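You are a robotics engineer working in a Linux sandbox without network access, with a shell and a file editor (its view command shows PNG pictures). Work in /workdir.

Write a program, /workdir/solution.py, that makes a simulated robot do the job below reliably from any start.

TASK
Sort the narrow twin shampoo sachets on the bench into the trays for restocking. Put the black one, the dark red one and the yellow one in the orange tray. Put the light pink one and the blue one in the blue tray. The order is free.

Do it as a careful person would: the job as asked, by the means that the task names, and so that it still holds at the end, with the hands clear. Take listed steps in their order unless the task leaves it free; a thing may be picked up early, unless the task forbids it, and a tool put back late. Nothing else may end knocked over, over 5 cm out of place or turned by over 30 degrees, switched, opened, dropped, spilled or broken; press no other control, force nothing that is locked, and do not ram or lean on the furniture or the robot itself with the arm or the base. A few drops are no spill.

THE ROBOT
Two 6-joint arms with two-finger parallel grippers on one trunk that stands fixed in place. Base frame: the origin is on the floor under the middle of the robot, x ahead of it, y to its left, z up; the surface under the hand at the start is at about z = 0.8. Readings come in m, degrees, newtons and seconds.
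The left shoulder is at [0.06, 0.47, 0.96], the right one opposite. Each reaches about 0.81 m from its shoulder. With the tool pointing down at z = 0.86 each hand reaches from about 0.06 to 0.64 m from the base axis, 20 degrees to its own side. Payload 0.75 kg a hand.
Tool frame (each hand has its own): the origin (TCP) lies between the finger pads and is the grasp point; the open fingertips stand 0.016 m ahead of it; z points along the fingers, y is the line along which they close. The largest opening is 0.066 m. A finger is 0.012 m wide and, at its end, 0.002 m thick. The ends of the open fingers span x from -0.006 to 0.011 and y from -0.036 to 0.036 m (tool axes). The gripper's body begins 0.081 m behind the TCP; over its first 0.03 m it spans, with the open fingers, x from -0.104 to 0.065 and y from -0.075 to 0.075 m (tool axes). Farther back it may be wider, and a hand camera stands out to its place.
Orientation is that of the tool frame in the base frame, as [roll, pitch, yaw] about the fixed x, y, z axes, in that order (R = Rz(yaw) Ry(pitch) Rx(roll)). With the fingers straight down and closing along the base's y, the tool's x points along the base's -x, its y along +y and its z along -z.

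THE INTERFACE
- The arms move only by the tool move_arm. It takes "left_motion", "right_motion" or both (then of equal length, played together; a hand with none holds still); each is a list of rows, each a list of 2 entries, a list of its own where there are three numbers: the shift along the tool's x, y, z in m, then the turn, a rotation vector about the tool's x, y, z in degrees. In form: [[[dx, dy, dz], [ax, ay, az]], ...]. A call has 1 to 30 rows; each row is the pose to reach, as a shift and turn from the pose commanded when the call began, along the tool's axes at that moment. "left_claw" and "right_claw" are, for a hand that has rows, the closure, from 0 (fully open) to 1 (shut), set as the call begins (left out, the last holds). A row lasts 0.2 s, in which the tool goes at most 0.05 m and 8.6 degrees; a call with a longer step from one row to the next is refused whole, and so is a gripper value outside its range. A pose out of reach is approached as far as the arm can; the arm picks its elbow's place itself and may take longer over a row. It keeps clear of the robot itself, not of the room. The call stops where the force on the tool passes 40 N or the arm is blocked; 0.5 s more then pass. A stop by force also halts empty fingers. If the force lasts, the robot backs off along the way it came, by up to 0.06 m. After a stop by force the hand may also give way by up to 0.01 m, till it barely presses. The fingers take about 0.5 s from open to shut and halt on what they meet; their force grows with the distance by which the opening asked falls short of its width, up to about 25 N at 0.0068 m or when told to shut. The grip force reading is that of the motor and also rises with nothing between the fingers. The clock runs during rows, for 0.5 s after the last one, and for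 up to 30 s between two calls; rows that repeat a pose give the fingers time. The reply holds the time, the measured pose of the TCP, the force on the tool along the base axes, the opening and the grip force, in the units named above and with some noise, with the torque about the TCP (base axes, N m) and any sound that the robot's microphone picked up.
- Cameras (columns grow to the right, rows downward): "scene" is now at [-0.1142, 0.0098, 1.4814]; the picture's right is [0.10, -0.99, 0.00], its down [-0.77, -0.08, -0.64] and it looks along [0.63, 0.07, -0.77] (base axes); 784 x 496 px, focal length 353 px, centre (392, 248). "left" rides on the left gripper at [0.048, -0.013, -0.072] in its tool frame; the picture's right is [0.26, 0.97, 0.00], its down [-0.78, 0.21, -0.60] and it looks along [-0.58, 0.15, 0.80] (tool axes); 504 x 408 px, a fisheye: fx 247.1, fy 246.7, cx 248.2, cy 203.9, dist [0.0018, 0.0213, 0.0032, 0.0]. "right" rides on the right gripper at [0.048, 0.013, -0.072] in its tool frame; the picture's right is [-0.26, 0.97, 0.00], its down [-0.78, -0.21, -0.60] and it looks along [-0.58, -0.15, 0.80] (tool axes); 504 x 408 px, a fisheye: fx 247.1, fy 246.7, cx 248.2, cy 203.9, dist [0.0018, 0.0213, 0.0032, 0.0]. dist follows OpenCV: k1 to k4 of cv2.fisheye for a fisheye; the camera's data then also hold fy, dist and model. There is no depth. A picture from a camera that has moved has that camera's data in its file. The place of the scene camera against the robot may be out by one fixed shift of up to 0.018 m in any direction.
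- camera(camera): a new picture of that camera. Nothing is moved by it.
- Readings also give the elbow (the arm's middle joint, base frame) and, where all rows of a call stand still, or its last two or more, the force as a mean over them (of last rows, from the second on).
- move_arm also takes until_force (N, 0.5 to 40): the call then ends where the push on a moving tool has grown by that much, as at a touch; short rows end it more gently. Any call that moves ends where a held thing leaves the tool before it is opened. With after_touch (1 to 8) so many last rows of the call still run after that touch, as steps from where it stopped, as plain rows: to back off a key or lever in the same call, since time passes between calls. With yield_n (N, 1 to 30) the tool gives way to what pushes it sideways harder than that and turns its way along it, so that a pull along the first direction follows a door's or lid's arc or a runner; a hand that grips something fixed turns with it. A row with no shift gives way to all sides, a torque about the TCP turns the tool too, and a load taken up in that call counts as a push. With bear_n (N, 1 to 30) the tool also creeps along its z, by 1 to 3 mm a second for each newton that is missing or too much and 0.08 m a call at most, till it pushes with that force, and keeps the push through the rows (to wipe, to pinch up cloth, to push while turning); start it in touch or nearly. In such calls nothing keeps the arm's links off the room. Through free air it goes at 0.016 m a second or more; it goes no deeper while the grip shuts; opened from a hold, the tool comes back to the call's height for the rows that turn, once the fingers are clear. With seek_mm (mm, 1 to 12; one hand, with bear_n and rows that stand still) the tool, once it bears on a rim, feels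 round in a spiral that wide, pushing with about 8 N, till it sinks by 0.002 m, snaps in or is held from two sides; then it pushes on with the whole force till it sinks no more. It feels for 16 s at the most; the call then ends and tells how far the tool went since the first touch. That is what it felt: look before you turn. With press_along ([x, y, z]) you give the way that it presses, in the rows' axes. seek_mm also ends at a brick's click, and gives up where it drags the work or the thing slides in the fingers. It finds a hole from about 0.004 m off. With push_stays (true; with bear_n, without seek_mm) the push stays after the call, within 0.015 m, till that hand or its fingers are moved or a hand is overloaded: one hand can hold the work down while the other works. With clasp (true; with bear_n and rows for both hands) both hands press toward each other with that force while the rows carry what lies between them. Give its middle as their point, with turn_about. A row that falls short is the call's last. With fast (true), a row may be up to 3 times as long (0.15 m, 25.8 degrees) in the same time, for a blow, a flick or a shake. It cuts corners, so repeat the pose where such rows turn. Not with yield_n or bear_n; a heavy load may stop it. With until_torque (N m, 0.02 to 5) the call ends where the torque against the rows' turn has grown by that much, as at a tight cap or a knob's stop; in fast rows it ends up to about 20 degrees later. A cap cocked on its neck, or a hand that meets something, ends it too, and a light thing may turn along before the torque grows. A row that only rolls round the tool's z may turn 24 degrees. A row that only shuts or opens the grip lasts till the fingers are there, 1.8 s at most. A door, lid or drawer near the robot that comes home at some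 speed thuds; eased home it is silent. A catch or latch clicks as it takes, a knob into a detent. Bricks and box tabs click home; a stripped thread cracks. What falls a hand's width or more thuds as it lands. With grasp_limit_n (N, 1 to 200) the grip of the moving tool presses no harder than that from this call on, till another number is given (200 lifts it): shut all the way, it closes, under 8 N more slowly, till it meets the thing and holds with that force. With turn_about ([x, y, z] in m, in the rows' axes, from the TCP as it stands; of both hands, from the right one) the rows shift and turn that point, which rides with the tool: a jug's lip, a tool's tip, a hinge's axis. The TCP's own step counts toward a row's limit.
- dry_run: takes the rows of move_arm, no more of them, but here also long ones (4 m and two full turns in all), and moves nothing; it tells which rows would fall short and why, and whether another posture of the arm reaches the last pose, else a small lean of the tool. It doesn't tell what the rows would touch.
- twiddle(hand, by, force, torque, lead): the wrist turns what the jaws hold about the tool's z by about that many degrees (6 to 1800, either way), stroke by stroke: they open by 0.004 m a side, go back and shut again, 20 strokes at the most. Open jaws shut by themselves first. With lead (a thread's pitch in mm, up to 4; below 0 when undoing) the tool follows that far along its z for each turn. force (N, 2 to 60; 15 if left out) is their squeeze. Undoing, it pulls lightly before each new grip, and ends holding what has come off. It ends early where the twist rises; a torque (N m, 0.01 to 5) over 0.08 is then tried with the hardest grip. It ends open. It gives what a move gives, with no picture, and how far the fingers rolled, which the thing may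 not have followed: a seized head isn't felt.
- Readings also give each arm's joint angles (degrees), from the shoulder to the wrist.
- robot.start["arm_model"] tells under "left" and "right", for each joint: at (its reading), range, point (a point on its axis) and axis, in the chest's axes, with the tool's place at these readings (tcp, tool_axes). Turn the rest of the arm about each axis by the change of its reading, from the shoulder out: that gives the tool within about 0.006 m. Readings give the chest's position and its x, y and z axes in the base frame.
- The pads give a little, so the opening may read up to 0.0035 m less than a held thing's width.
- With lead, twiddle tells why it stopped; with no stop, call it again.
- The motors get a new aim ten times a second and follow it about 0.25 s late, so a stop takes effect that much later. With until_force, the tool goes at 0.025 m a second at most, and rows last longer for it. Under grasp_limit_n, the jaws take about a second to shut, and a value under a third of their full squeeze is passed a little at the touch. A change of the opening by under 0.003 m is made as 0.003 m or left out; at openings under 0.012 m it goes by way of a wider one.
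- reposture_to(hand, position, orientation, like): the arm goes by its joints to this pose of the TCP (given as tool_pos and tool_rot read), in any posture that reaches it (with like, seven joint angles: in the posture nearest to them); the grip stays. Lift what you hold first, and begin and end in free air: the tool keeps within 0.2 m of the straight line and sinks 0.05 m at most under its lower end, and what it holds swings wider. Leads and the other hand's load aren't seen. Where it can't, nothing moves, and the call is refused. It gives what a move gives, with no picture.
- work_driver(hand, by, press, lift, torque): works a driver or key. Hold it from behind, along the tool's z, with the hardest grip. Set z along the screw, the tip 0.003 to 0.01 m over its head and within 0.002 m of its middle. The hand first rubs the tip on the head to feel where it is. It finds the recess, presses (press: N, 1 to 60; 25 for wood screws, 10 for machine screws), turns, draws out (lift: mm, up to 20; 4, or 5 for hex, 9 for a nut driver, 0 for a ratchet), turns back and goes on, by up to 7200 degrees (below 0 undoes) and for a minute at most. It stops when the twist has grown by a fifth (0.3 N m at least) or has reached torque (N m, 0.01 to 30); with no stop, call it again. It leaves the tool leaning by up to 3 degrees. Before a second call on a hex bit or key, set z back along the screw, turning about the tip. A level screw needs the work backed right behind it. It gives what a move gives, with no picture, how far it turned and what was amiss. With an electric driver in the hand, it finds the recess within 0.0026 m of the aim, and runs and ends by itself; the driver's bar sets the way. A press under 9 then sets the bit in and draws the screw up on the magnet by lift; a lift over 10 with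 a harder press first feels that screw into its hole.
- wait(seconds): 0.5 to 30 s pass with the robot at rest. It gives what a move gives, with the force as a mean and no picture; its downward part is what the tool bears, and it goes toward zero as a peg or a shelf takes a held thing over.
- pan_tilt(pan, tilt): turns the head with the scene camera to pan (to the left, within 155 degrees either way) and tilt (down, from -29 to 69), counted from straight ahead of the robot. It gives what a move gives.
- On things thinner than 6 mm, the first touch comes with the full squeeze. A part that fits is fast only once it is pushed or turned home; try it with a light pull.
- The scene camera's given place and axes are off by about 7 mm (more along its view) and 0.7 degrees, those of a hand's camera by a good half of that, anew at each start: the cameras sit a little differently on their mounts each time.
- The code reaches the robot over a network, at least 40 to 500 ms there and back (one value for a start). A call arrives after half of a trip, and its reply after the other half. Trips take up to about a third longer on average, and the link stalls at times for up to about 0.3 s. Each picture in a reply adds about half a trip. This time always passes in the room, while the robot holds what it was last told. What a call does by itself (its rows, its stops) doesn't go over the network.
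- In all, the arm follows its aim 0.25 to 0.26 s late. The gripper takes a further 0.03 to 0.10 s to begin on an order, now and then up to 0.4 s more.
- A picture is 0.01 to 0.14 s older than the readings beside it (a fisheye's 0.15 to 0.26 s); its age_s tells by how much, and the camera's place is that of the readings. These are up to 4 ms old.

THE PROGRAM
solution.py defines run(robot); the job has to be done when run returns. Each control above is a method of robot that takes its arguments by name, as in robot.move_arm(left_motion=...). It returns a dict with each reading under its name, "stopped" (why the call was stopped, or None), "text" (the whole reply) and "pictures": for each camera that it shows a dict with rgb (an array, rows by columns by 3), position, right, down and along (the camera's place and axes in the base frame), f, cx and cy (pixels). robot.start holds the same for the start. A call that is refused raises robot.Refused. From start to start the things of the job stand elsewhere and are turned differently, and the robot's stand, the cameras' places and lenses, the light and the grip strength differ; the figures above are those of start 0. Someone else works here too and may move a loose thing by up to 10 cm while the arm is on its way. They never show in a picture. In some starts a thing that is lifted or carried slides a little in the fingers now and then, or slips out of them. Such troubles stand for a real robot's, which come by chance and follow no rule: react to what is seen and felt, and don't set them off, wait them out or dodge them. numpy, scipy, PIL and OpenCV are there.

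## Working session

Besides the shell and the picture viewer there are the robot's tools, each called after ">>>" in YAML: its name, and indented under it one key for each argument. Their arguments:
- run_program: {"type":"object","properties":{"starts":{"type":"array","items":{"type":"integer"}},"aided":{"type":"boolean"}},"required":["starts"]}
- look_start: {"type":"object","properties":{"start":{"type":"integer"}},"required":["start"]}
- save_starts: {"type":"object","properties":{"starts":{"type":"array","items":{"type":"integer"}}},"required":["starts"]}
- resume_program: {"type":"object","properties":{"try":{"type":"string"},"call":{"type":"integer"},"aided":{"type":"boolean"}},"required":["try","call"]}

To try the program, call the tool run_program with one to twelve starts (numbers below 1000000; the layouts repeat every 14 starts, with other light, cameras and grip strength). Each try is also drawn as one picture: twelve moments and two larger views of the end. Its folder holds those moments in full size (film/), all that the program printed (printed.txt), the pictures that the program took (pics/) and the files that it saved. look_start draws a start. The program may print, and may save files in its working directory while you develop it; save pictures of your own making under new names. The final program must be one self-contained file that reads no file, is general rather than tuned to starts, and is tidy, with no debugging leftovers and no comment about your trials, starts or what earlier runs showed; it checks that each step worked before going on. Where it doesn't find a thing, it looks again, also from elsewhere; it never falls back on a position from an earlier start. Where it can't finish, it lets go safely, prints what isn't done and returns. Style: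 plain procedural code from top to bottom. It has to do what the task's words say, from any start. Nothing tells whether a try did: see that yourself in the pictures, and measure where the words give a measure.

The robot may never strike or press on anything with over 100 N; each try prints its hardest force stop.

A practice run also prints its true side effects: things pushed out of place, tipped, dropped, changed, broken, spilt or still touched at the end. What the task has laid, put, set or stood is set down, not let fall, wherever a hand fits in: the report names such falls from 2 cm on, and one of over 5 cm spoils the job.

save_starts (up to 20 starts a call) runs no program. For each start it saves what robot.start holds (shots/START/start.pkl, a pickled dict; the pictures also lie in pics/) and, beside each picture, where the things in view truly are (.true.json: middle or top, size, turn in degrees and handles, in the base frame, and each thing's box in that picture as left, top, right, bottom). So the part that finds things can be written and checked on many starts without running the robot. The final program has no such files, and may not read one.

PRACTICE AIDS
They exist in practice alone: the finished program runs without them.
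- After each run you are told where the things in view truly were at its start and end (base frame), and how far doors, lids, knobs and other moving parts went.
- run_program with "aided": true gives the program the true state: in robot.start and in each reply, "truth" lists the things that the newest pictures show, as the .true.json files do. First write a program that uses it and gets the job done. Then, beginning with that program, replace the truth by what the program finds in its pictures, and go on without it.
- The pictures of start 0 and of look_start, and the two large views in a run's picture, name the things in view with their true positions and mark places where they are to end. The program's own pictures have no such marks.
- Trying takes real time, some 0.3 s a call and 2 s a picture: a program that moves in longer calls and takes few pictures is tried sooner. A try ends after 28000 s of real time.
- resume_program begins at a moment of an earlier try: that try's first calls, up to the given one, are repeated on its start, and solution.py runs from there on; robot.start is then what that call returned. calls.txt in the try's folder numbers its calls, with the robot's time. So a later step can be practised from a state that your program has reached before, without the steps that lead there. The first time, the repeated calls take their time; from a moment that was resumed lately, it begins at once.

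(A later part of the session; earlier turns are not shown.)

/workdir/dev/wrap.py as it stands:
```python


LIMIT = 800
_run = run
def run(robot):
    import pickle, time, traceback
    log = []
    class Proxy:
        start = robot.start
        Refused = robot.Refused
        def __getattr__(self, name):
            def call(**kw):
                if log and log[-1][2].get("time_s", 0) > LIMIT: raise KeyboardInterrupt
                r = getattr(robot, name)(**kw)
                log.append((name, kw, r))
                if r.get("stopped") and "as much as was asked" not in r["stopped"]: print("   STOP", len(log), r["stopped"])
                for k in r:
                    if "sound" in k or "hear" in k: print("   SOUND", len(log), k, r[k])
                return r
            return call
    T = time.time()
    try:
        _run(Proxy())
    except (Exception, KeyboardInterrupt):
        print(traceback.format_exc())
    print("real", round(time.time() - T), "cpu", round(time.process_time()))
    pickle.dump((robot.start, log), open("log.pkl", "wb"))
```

View /workdir/my/a.png

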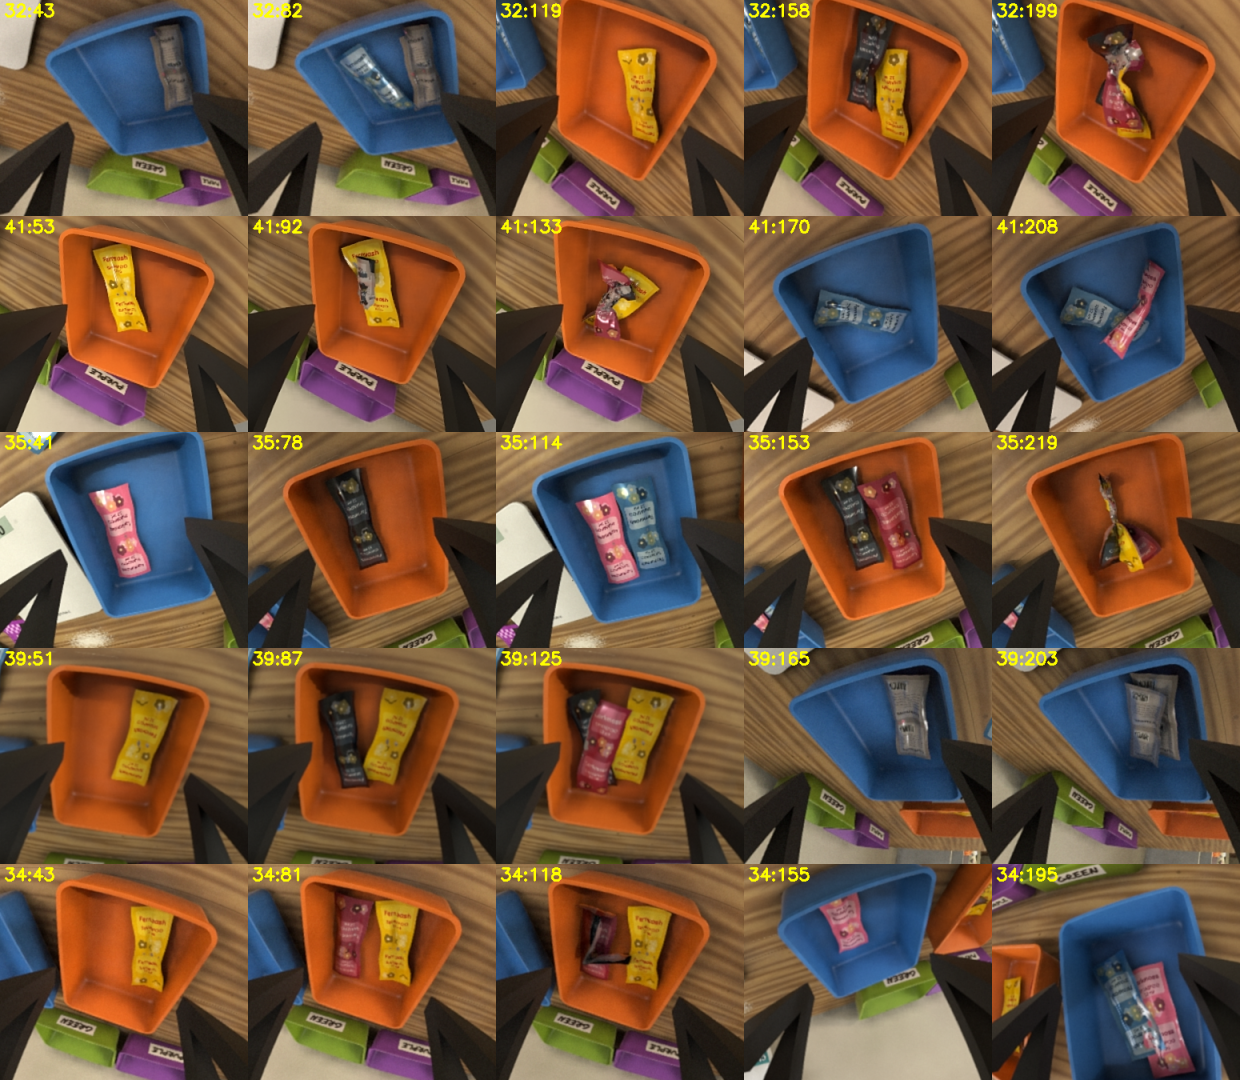

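```bash
cd /workdir/dev; wc -l main.py wrap.py; sed -n 1,520p main.py
```

```text
 1021 main.py
   27 wrap.py
 1048 total
"""Sorts the twin shampoo sachets on the bench into the orange and the blue tray.

The scene camera finds the sachets and the trays roughly. A hand then aims with its own camera,
pinches a sachet across its middle, lowers it into its tray and looks whether it lies there.
Lengths are in metres, angles in degrees. A "spot" is (x, y, direction of the long side).
"""

from itertools import product

import cv2
import numpy as np
from scipy.ndimage import map_coordinates
from scipy.optimize import least_squares
from scipy.spatial.transform import Rotation

GOALS = {"yellow": "orange tray", "dark red": "orange tray", "black": "orange tray",
         "blue": "blue tray", "light pink": "blue tray"}
TRAYS = ("orange tray", "blue tray")
HANDS = ("left", "right")
LOOK_ALIKE = {"dark red": "light pink", "light pink": "dark red"}
VIEWPOINTS = (0, 25, -25, "left", "right")  # pan angles of the head, then the hands' cameras
TRIES = 6

# The things: half lengths and half widths, and heights.
BENCH_Z = 0.80
SACHET = np.array([0.0675, 0.0235])
SACHET_Z = BENCH_Z + 0.008
TRAY_RIM = np.array([0.1025, 0.0725])
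TRAY_FLOOR = np.array([0.089, 0.059])
TRAY_CORNER = 0.013
RIM_Z = BENCH_Z + 0.06
FLOOR_Z = BENCH_Z + 0.005
LANE = 0.028  # from a tray's middle line to that of a sachet that lies along its wall

# The robot.
UPPER_ARM, FOREARM, WRIST_TO_TCP = 0.306, 0.300, 0.200
REACH, EASY_REACH = 0.586, 0.576
FINGERTIP = 0.016
FULL_OPENING = 0.066
RELEASE_OPENING = 0.034  # lets a doubled sachet go
CLEAR_OPENING = 0.052  # is wider than a flat one
FOLD_OPENING = 0.006  # doubles a flat one up
TOUCH_FORCE, GRIP_FORCE, NO_LIMIT = 4, 5, 200
CARRY_Z = BENCH_Z + 0.15


# ---------------------------------------------------------------- geometry

def wrap(angle, period=360):
    return (angle + period / 2) % period - period / 2


def turn(angle):
    """The plane rotation whose first column points along the angle."""
    c, s = np.cos(np.radians(angle)), np.sin(np.radians(angle))
    return np.array([[c, -s], [s, c]])


def bearing(vector):
    return np.degrees(np.arctan2(vector[1], vector[0]))


def leaning(lean):
    """The rotation that swings fingers that point down toward the level vector lean, by its length."""
    return Rotation.from_rotvec([lean[1], -lean[0], 0], degrees=True).as_matrix()


def tool_axes(yaw, lean=(0, 0)):
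    """Tool axes with x along yaw and the fingers down, then leant."""
    upright = np.diag([0.0, 0.0, -1.0])
    upright[:2, :2] = turn(yaw) * [1, -1]
    return leaning(lean) @ upright


def yaw_and_lean(axes):
    lean = turn(bearing(axes[:, 2]))[:, 0] * np.degrees(np.arccos(np.clip(-axes[2, 2], -1, 1)))
    return bearing(leaning(lean).T @ axes[:, 0]), lean


def gap(spot, other):
    return np.linalg.norm(spot[:2] - other[:2])


def skew(spot, other):
    return abs(wrap(spot[2] - other[2], 180))


def box_distance(points, spot, half, corner=0.0):
    """Signed distance of plane points from a rectangle with rounded corners."""
    over = np.abs((points - spot[:2]) @ turn(spot[2])) - (half - corner)
    return np.linalg.norm(np.maximum(over, 0), axis=-1) + np.minimum(over.max(-1), 0) - corner


def outline_points(spot, half, height):
    along = np.linspace(-1, 1, 25)
    sides = [np.column_stack([along, np.full(25, side)]) for side in (-1, 1)]
    loop = np.vstack(sides + [side[:, ::-1] for side in sides]) * half
    return np.column_stack([loop @ turn(spot[2]).T + spot[:2], np.full(len(loop), height)])


def rim_points(tray):
    return outline_points(tray, TRAY_RIM - 0.002, RIM_Z)


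def hand_clearance(position, axes, opening, points):
    """The least distance of the points from the hand, taken as tapered blocks along the tool's z."""
    jaw = opening / 2
    blocks = [  # z, least x, most x and half width in y: at the back, then at the front
        ((-0.040, -0.027, 0.031, jaw + 0.027), (0.016, -0.006, 0.010, jaw + 0.003)),
        ((-0.075, -0.029, 0.032, jaw + 0.029), (-0.040, -0.029, 0.032, jaw + 0.028)),
        ((-0.200, -0.035, 0.035, 0.076), (-0.075, -0.035, 0.035, 0.076)),
        ((-0.095, 0.030, 0.066, 0.026), (-0.068, 0.030, 0.062, 0.026)),
        ((-0.140, -0.118, -0.030, 0.023), (-0.097, -0.108, -0.030, 0.023))]
    x, y, z = ((points - position) @ axes).T
    least = np.inf
    for back, front in blocks:
        low, high, half = (np.interp(z, [back[0], front[0]], [back[i], front[i]]) for i in (1, 2, 3))
        over = np.array([np.maximum(low - x, x - high), np.abs(y) - half, np.maximum(back[0] - z, z - front[0])])
        least = min(least, (np.linalg.norm(np.maximum(over, 0), axis=0) + np.minimum(over.max(0), 0)).min())
    return least


# ---------------------------------------------------------------- the arms

def shoulder(state, hand):
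    start = state["robot"].start
    return np.add(start["chest position"], start["arm_model"][hand]["point"][1])


def true_tilt(state, hand, position):
    """The rotation from the hand as it is read to the hand as its camera has found it to hang."""
    return leaning(turn(bearing(position - shoulder(state, hand))) @ state["tilt"][hand])


def wrist_offset(state, hand, position, axes):
    """The way from the shoulder to the wrist, as the motors have it."""
    return position - WRIST_TO_TCP * true_tilt(state, hand, position).T @ axes[:, 2] - shoulder(state, hand)


def wrist_roll(state, hand, position, axes):
    """The angle of the last joint in this pose, or None where the arm doesn't get there with ease."""
    wrist = wrist_offset(state, hand, position, axes)
    span = np.linalg.norm(wrist)
    if not 0.2 < span < REACH + 0.001:
        return None
    rise = np.arcsin(wrist[2] / span) - np.arccos((FOREARM ** 2 + span ** 2 - UPPER_ARM ** 2) / (2 * FOREARM * span))
    forearm = np.append(turn(bearing(wrist))[:, 0] * np.cos(rise), np.sin(rise))
    if not -0.45 < forearm @ axes[:, 2] < 0.93:
        return None
    neutral = np.cross(np.cross(forearm, axes[:, 2]), axes[:, 2])
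    roll = bearing(neutral @ axes)
    return roll if abs(roll) < 160 else None


def least_lean(state, hand, position, reach=EASY_REACH, short=0.0):
    """The smallest outward lean with which the fingers reach the position, or point at it from so far short."""
    way = position - shoulder(state, hand)
    length, lever = np.linalg.norm(way), WRIST_TO_TCP + short
    spare = np.arccos(np.clip((length ** 2 + lever ** 2 - reach ** 2) / (2 * lever * length), -1, 1))
    lean = np.degrees(np.arccos(-way[2] / length) - spare) + state["tilt"][hand][0]
    return turn(bearing(way))[:, 0] * max(0.0, lean)


def within_reach(state, hand, position, axes, reach=REACH):
    """The position, drawn toward the shoulder as far as the arm's length demands."""
    wrist = wrist_offset(state, hand, position, axes)
    excess = np.hypot(*wrist[:2]) - np.sqrt(reach ** 2 - wrist[2] ** 2)
    return position - max(0.0, excess) * np.append(turn(bearing(wrist))[:, 0], 0)


def read_pose(state, hand):
    reading = state["reading"]
    return (np.array(reading[hand + "_tool_pos"]),
            Rotation.from_euler("xyz", reading[hand + "_tool_rot"], degrees=True).as_matrix())


def pose(state, hand):
    position, axes = read_pose(state, hand)
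    return position, true_tilt(state, hand, position) @ axes


def opening(state, hand):
    return state["reading"][hand + "_opening"]


def move(state, hand, position, axes, step=0.03):
    """Moves the hand along a line, by that step a row, turning it the way that its wrist allows."""
    begin, begin_axes = pose(state, hand)
    position = np.asarray(position, float)
    (yaw0, lean0), (yaw1, lean1) = yaw_and_lean(begin_axes), yaw_and_lean(axes)
    arm0 = bearing(wrist_offset(state, hand, begin, begin_axes))
    arm1 = bearing(wrist_offset(state, hand, position, axes))
    spin = wrap(yaw1 - arm1 - 180) - wrap(yaw0 - arm0 - 180) + wrap(arm1 - arm0)
    length, swing = np.linalg.norm(position - begin), np.linalg.norm(lean1 - lean0)
    count = int(max(length / step, np.hypot(spin, swing) / 6.5, (length + WRIST_TO_TCP * np.radians(swing)) / 0.04)) + 1
    way = []
    for part in np.arange(1, count + 1) / count:
        point = begin + part * (position - begin)
        point_axes = tool_axes(yaw0 + part * spin, lean0 + part * (lean1 - lean0))
        way.append((within_reach(state, hand, point, point_axes), true_tilt(state, hand, point).T @ point_axes))
    way.append(way[-1])
    origin, origin_axes = read_pose(state, hand)
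    while way:
        piece, way = way[:30], way[30:]
        rows = [[((point - origin) @ origin_axes).tolist(),
                 Rotation.from_matrix(origin_axes.T @ point_axes).as_rotvec(degrees=True).tolist()]
                for point, point_axes in piece]
        state["reading"] = state["robot"].move_arm(**{hand + "_motion": rows})
        if state["reading"]["stopped"]:
            return
        origin, origin_axes = piece[-1]


def arrive(state, hand, position, axes, step=0.03, within=0.008):
    """Moves the hand, and again where it was stopped or friction has left it short. Tells whether it got there."""
    for _ in range(3):
        move(state, hand, position, axes, step)
        if np.linalg.norm(pose(state, hand)[0] - within_reach(state, hand, position, axes)) < within:
            return True
    return False


def stand(state, hand, rows, **options):
    """Keeps the hand's aim for so many rows, while the options act."""
    state["reading"] = state["robot"].move_arm(**{hand + "_motion": [[[0, 0, 0], [0, 0, 0]]] * rows}, **options)


def line_up(state, hand, point, axes):
    """Brings the hand over the point, most exactly along the line on which the fingers close."""
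    for _ in range(5):
        position, now = pose(state, hand)
        along, across = (point - position[:2]) @ axes[:2, :2]
        if abs(along) < 0.006 and abs(across) < 0.002 and abs(now[:, 1] @ axes[:, 2]) < 0.02:
            return
        move(state, hand, [*point, position[2]], axes)


def feel_down(state, hand, expected):
    """Lets the hand sink till its fingertips bear lightly on something. Tells whether they do.

    A halt well above the expected height may be the joints' friction, so it has to last.
    """
    halts = 0
    for _ in range(10):
        before, axes = pose(state, hand)
        stand(state, hand, 5, bear_n=TOUCH_FORCE, press_along=(-axes[2]).tolist())
        height = pose(state, hand)[0][2]
        halts = halts + 1 if before[2] - height < 0.0015 else 0
        if halts > (height > expected + 0.004):
            return True
    return False


def lift(state, hand, height):
    position, axes = pose(state, hand)
    if position[2] < height - 0.01:
        arrive(state, hand, np.array([*position[:2], height]), axes)


def set_opening(state, hand, width):
    for _ in range(3):
        stand(state, hand, 1, grasp_limit_n=NO_LIMIT, **{hand + "_claw": 1 - width / FULL_OPENING})
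        if not state["reading"]["stopped"] and opening(state, hand) > width - 0.005:
            return


def pinch(state, hand):
    """Doubles the sachet up, easing the fingertips off the bench as far as they stick on it, and grips it gently."""
    ease = np.clip(state["reading"][hand + "_wrist_force"][2] / 2000, 0.003, 0.007)
    for rise in (ease, 0.003, 0.003):
        position, axes = pose(state, hand)
        move(state, hand, position + [0, 0, rise], axes)
        set_opening(state, hand, FOLD_OPENING)
        print("    pinch", round(rise, 4), (pose(state, hand)[0] - position).round(4), opening(state, hand), state["reading"][hand + "_finger_force"])
        if opening(state, hand) < FOLD_OPENING + 0.005:
            break
    for _ in range(3):
        stand(state, hand, 2, grasp_limit_n=GRIP_FORCE, **{hand + "_claw": 1})
        if not state["reading"]["stopped"]:
            break


def holds(state, hand):
    return 0.0005 < opening(state, hand) < 0.02


def park(state, hand):
    """Takes the hand up and to its own side, out of the other arm's way and the scene camera's view."""
    place = shoulder(state, hand) + [0.16, 0, 0.17]
    if np.linalg.norm(pose(state, hand)[0] - place) > 0.05:
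        lift(state, hand, CARRY_Z - 0.02)
        move(state, hand, place, tool_axes(180))


# ---------------------------------------------------------------- pictures

def project(picture, points):
    x, y, z = np.moveaxis((points - picture["position"]) @ picture["axes"], -1, 0)
    if picture.get("model") == "fisheye":
        radius = np.hypot(x, y) + 1e-9
        angle = np.arctan2(radius, z)
        scale = angle * np.polyval([*picture["dist"][::-1], 1], angle ** 2) / radius
    else:
        scale = 1 / np.maximum(z, 1e-6)
    return np.stack([picture["cx"] + picture["f"] * scale * x,
                     picture["cy"] + picture.get("fy", picture["f"]) * scale * y], -1)


def take_picture(state, camera):
    """A new picture, with each pixel's redness, yellowness and lightness counted from those of the bench's wood."""
    picture = dict(state["robot"].camera(camera=camera)["pictures"][camera])
    picture["position"] = np.array(picture["position"], float)
    picture["axes"] = np.column_stack([picture["right"], picture["down"], picture["along"]])
    red, green, blue = np.moveaxis(np.log(cv2.GaussianBlur(np.float32(picture["rgb"]), (0, 0), 0.7) + 8), -1, 0)
    tones = np.dstack([red - green, green - blue, (red + green + blue) / 3])
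    sample = tones[::3, ::3].reshape(-1, 3)
    sample = sample[sample[:, 2] > 3.9]
    wood = state["wood"].get(camera, np.array([0.28, 0.44, 4.65]))
    for radius in (0.14, 0.10, 0.08, 0.06):
        alike = sample[np.abs(sample[:, :2] - wood[:2]).max(1) < radius]
        if len(alike) > 600:
            wood = np.median(alike, axis=0)
    state["wood"][camera] = wood
    picture["tones"] = np.float32(tones - wood)
    picture["open"] = np.ones(tones.shape[:2], np.uint8)
    picture["laden"] = camera in HANDS and holds(state, camera)
    return picture


def measure_mount(state, hand, picture):
    """Finds from the open fingertips in the picture how far the camera sits off its given place on the hand."""
    position, axes = read_pose(state, hand)
    jaw = opening(state, hand) / 2
    _, patches = cv2.connectedComponents(np.uint8(picture["tones"][..., 2] < -0.62), connectivity=4)
    tips, seen = [], []
    for side in (-1, 1):
        tip = np.array([0.008, side * (jaw + 0.001), 0.017])
        local = np.array([tip, tip + [0.001, -side * 0.0007, 0.001], [0.002, side * (jaw + 0.004), 0]])
        expected, beyond, pad = project(picture, position + local @ axes.T)
        column, row = np.round(pad).astype(int)
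        around = patches[row - 8:row + 9, column - 8:column + 9]
        if not around.any():
            return
        pixels = np.argwhere(patches == np.bincount(around[around > 0]).argmax())[:, ::-1]
        pixels = pixels[np.linalg.norm(pixels - expected, axis=1) < 50]
        if not len(pixels):
            return
        outward = pixels @ (beyond - expected) / np.linalg.norm(beyond - expected)
        tips.append(tip)
        seen.append(pixels[outward > outward.max() - 1.5].mean(0))
    fit = least_squares(lambda shift: (project(picture, position + (tips + shift) @ axes.T) - seen).ravel(),
                        np.zeros(3), x_scale=0.001)
    if np.abs(fit.fun).max() < 2 and np.abs(fit.x).max() < 0.014:
        state["mount"][hand].append(fit.x)


def hand_picture(state, hand):
    """A picture from the hand, with the camera's place corrected and the fingers masked."""
    picture = take_picture(state, hand)
    if opening(state, hand) > FULL_OPENING - 0.002:
        measure_mount(state, hand, picture)
    position, read_axes = read_pose(state, hand)
    axes = pose(state, hand)[1]
    mount = np.median(state["mount"][hand], axis=0) if state["mount"][hand] else 0
    picture["position"] = position + axes @ ((picture["position"] - position) @ read_axes - mount)
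    picture["axes"] = axes @ read_axes.T @ picture["axes"]
    jaw = opening(state, hand) / 2
    for side in (-1, 1):
        outline = np.array([[x, side * (jaw + thick), z]
                            for z, low, high, width in zip(np.linspace(0.017, -0.05, 12), np.linspace(-0.006, -0.031, 12),
                                                           np.linspace(0.009, 0.033, 12), np.linspace(0.003, 0.031, 12))
                            for x in (low, high) for thick in (0, width)])
        pixels = np.int32(project(picture, position + outline @ axes.T))
        pixels = np.vstack([pixels, pixels + [0, len(picture["open"])]])
        cv2.fillConvexPoly(picture["open"], cv2.convexHull(pixels), 0)
    rows, columns = np.indices(picture["open"].shape)
    picture["open"][np.hypot(columns - picture["cx"], rows - picture["cy"]) > picture["f"] * 1.05] = 0
    picture["open"] = cv2.erode(picture["open"], np.ones((7, 7), np.uint8))
    return picture


def colour_masks(tones, blur):
    """Sorts pixels by colour. Pink and dark red are told apart by their surroundings, blur pixels wide."""
    red, yellow, light = np.moveaxis(tones, -1, 0)
    reddish = (red - yellow > 0.33) & (red > -0.12) & (yellow < -0.2) & (yellow > -0.62 - 0.3 * red)
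    pinkish = cv2.GaussianBlur(np.float32(reddish * (light - red + 0.3)), (0, 0), blur) > 0
    purple = (red > -0.2) & (yellow < -0.62 - 0.3 * red)
    deep_blue = (red < -0.48) & (yellow < 0.52 * red - 0.31)
    blue = (red < -0.35) & (yellow < -0.28) & (light > -0.9) & ~deep_blue
    grey = (red + yellow < -0.33) & (red > -0.42) & (red < 0) & (yellow < -0.15) & ~(reddish | blue)
    black = (grey & (light < -0.3)) | ((light < -0.85) & (red < 0.05) & ~deep_blue & ~blue)
    return {"yellow": (yellow > 0.33) & (red > -0.33) & (red < 0.17) & (light > -0.7),
            "light pink": reddish & pinkish, "dark red": reddish & ~pinkish, "blue": blue, "black": black,
            "orange tray": (red > 0.24) & (yellow > -0.08), "blue tray": deep_blue, "pale": grey & ~black,
            "back": grey, "purple": purple,
            "wood": ((np.abs(red) < 0.17) & (np.abs(yellow) < 0.25) & (red + yellow > -0.27) & (light > -0.85)
                     & (np.abs(red - 0.6 * yellow) < 0.16))}


def top_view(picture, middle, half, step, height):
    """The picture laid on a level grid at that height: a mask for each colour, and the grid's points."""
    xs, ys = (np.arange(m - h, m + h, step) for m, h in zip(middle[:2], np.broadcast_to(half, 2)))
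    points = np.dstack(np.meshgrid(xs, ys, indexing="ij"))
    pixels = np.float32(project(picture, np.dstack([points, np.full(points.shape[:2], height)])))
    seen = cv2.remap(picture["open"], pixels, None, cv2.INTER_NEAREST) > 0
    tones = cv2.remap(picture["tones"], pixels, None, cv2.INTER_LINEAR)
    view = {name: mask & seen for name, mask in colour_masks(tones, 0.015 / step).items()}
    view.update(seen=seen, light=tones[..., 2], points=points, step=step, eye=picture["position"],
                laden=picture["laden"])
    return view


def grown(view, mask, width):
    """The mask widened by the width, or narrowed where that is below zero."""
    size = 2 * max(1, round(abs(width) / view["step"])) + 1
    disc = cv2.getStructuringElement(cv2.MORPH_ELLIPSE, (size, size))
    return (cv2.dilate if width > 0 else cv2.erode)(np.uint8(mask), disc) > 0


def distance_from(view, mask):
    return cv2.distanceTransform(np.uint8(~mask), cv2.DIST_L2, 5) * view["step"]


def border_on_wood(view, mask):
    """The points at which the mask borders on bare wood, midway through the blurred seam between the two."""
    to_mask, to_wood = distance_from(view, mask), distance_from(view, grown(view, view["wood"], -0.002))
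    body = to_mask < to_wood - 0.002
    return view["points"][body & ~grown(view, body, -view["step"]) & (to_mask + to_wood < 0.022)]


def best_box(view, value, half, handicap=0.0):
    """The spot of the rectangle with the highest values inside it and the lowest round it, and its score."""
    reach = np.linalg.norm(half) + 0.012
    line = np.arange(-round(reach / view["step"]), round(reach / view["step"]) + 1) * view["step"]
    grid = np.dstack(np.meshgrid(line, line, indexing="ij"))
    best, best_score = None, -np.inf
    for angle in range(0, 180, 6):
        distance = box_distance(grid, np.array([0, 0, angle]), half)
        inside, round_it = distance < 0, (distance > 0.002) & (distance < 0.012)
        kernel = np.float32(inside / inside.sum() - 0.7 * round_it / round_it.sum())
        scores = cv2.filter2D(np.float32(value), -1, kernel, borderType=cv2.BORDER_CONSTANT) - handicap
        cell = np.unravel_index(scores.argmax(), scores.shape)
        if scores[cell] > best_score:
            best, best_score = np.append(view["points"][cell], angle), scores[cell]
    return best, best_score


def share(mask, region):
    return (mask & region).sum() / max(1, region.sum())


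def wood_grain(picture, middle):
    """A view of the bench, with the fine pattern of its bare wood."""
    view = top_view(picture, middle, 0.16, 0.0015, BENCH_Z)
    bare = np.float32(grown(view, view["wood"], -0.004))
    fine, coarse = (cv2.GaussianBlur(view["light"] * bare, (0, 0), blur) / (cv2.GaussianBlur(bare, (0, 0), blur) + 1e-3)
                    for blur in (1.2, 6))
    view["grain"] = bare * (fine - coarse)
    return view


def measure_tilt(state, hand, high_picture, low_picture):
    """Finds how the hand really hangs, from how the wood's grain spreads between two pictures on its way down."""
    position = pose(state, hand)[0]
    middle = 0.7 * position + 0.3 * low_picture["position"]
    high, low = wood_grain(high_picture, middle), wood_grain(low_picture, middle)
    bare = low["grain"][::2, ::2] != 0
    if bare.sum() < 500 or high["eye"][2] - low["eye"][2] < 0.04:
        return
    grain, points = low["grain"][::2, ::2][bare], low["points"][::2, ::2][bare]
    rays = np.column_stack([points, np.full(len(points), BENCH_Z)]) - low["eye"]

    def grain_from_high(errors):  # the hand's lean, its height in mm, and its unread turn between the pictures
        tilted = rays @ leaning(errors[:2]).T
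        hits = low["eye"] + tilted * (BENCH_Z - low["eye"][2] - errors[2] / 1000) / tilted[:, 2:]
        back = (hits - high["eye"]) @ leaning(errors[:2]) @ Rotation.from_rotvec(errors[3:], degrees=True).as_matrix()
        places = high["eye"][:2] + back[:, :2] * (BENCH_Z - high["eye"][2]) / back[:, 2:]
        return map_coordinates(high["grain"], ((places - high["points"][0, 0]) / high["step"]).T, order=1)

    def likeness(errors):
        other = grain_from_high(errors)
        return other @ grain / (np.linalg.norm(other) * np.linalg.norm(grain[other != 0]) + 1e-9)

    errors = max((np.array([*guess, 0, 0, 0], float) for guess in product(range(-8, 9), range(-8, 9), (-6, 0, 6))),
                 key=likeness)
    stiffness = 1 / np.array([5, 5, 10, 0.5, 0.5, 0.5]) ** 2
    for _ in range(8):
        other = grain_from_high(errors)
        slopes = np.array([grain_from_high(errors + step) - grain_from_high(errors - step)
                           for step in 0.05 * np.eye(6)]) / 0.1
        weighted = slopes * (other != 0) / (4 * grain.var() + 16 * (grain - other) ** 2)
        errors += np.linalg.solve(weighted @ slopes.T + np.diag(stiffness), weighted @ (grain - other) - stiffness * errors)
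    print("    tilt", errors.round(1), likeness(errors).round(2))
    if likeness(errors) > 0.7:
        state["tilt"][hand] += errors[:2] @ turn(bearing(position - shoulder(state, hand)))


# ---------------------------------------------------------------- finding the things

def tray_distance(view, points, tray):
    """Signed distance of points of a view at the rim's height from the outline that the tray has in it."""
    normals = turn(np.arange(0, 360, 5))[:, 0].T
    scale = (view["eye"][2] - RIM_Z) / (view["eye"][2] - BENCH_Z)
    rim, floor = (np.abs(normals) @ (half - TRAY_CORNER) + TRAY_CORNER for half in (TRAY_RIM, TRAY_FLOOR))
    normals = normals @ turn(tray[2]).T
    foot = scale * floor + (1 - scale) * normals @ (view["eye"][:2] - tray[:2])
    return ((points - tray[:2]) @ normals.T - np.maximum(rim, foot)).max(-1)


def fit_tray(view, name, start, expected):
    """Fits the tray's outline to a view at the rim's height, from a rough spot. Gives (misfit, spot), or None."""
    border = border_on_wood(view, view[name])
    near = border[np.abs(tray_distance(view, border, start)) < 0.05]
    if len(near) * view["step"] < 0.1:
        return None
    fit = np.append(start, 0.0)  # the spot, and how far blur has widened the outline
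    for scale in (0.01, 0.003):
        fit = least_squares(lambda q: np.concatenate([tray_distance(view, near, q) - q[3],
                                                      np.tile(0.1 * (q[:2] - expected[:2]), 16), np.full(9, q[3])]),
                            fit, loss="cauchy", f_scale=scale, x_scale=[0.001, 0.001, 1, 0.001]).x
```

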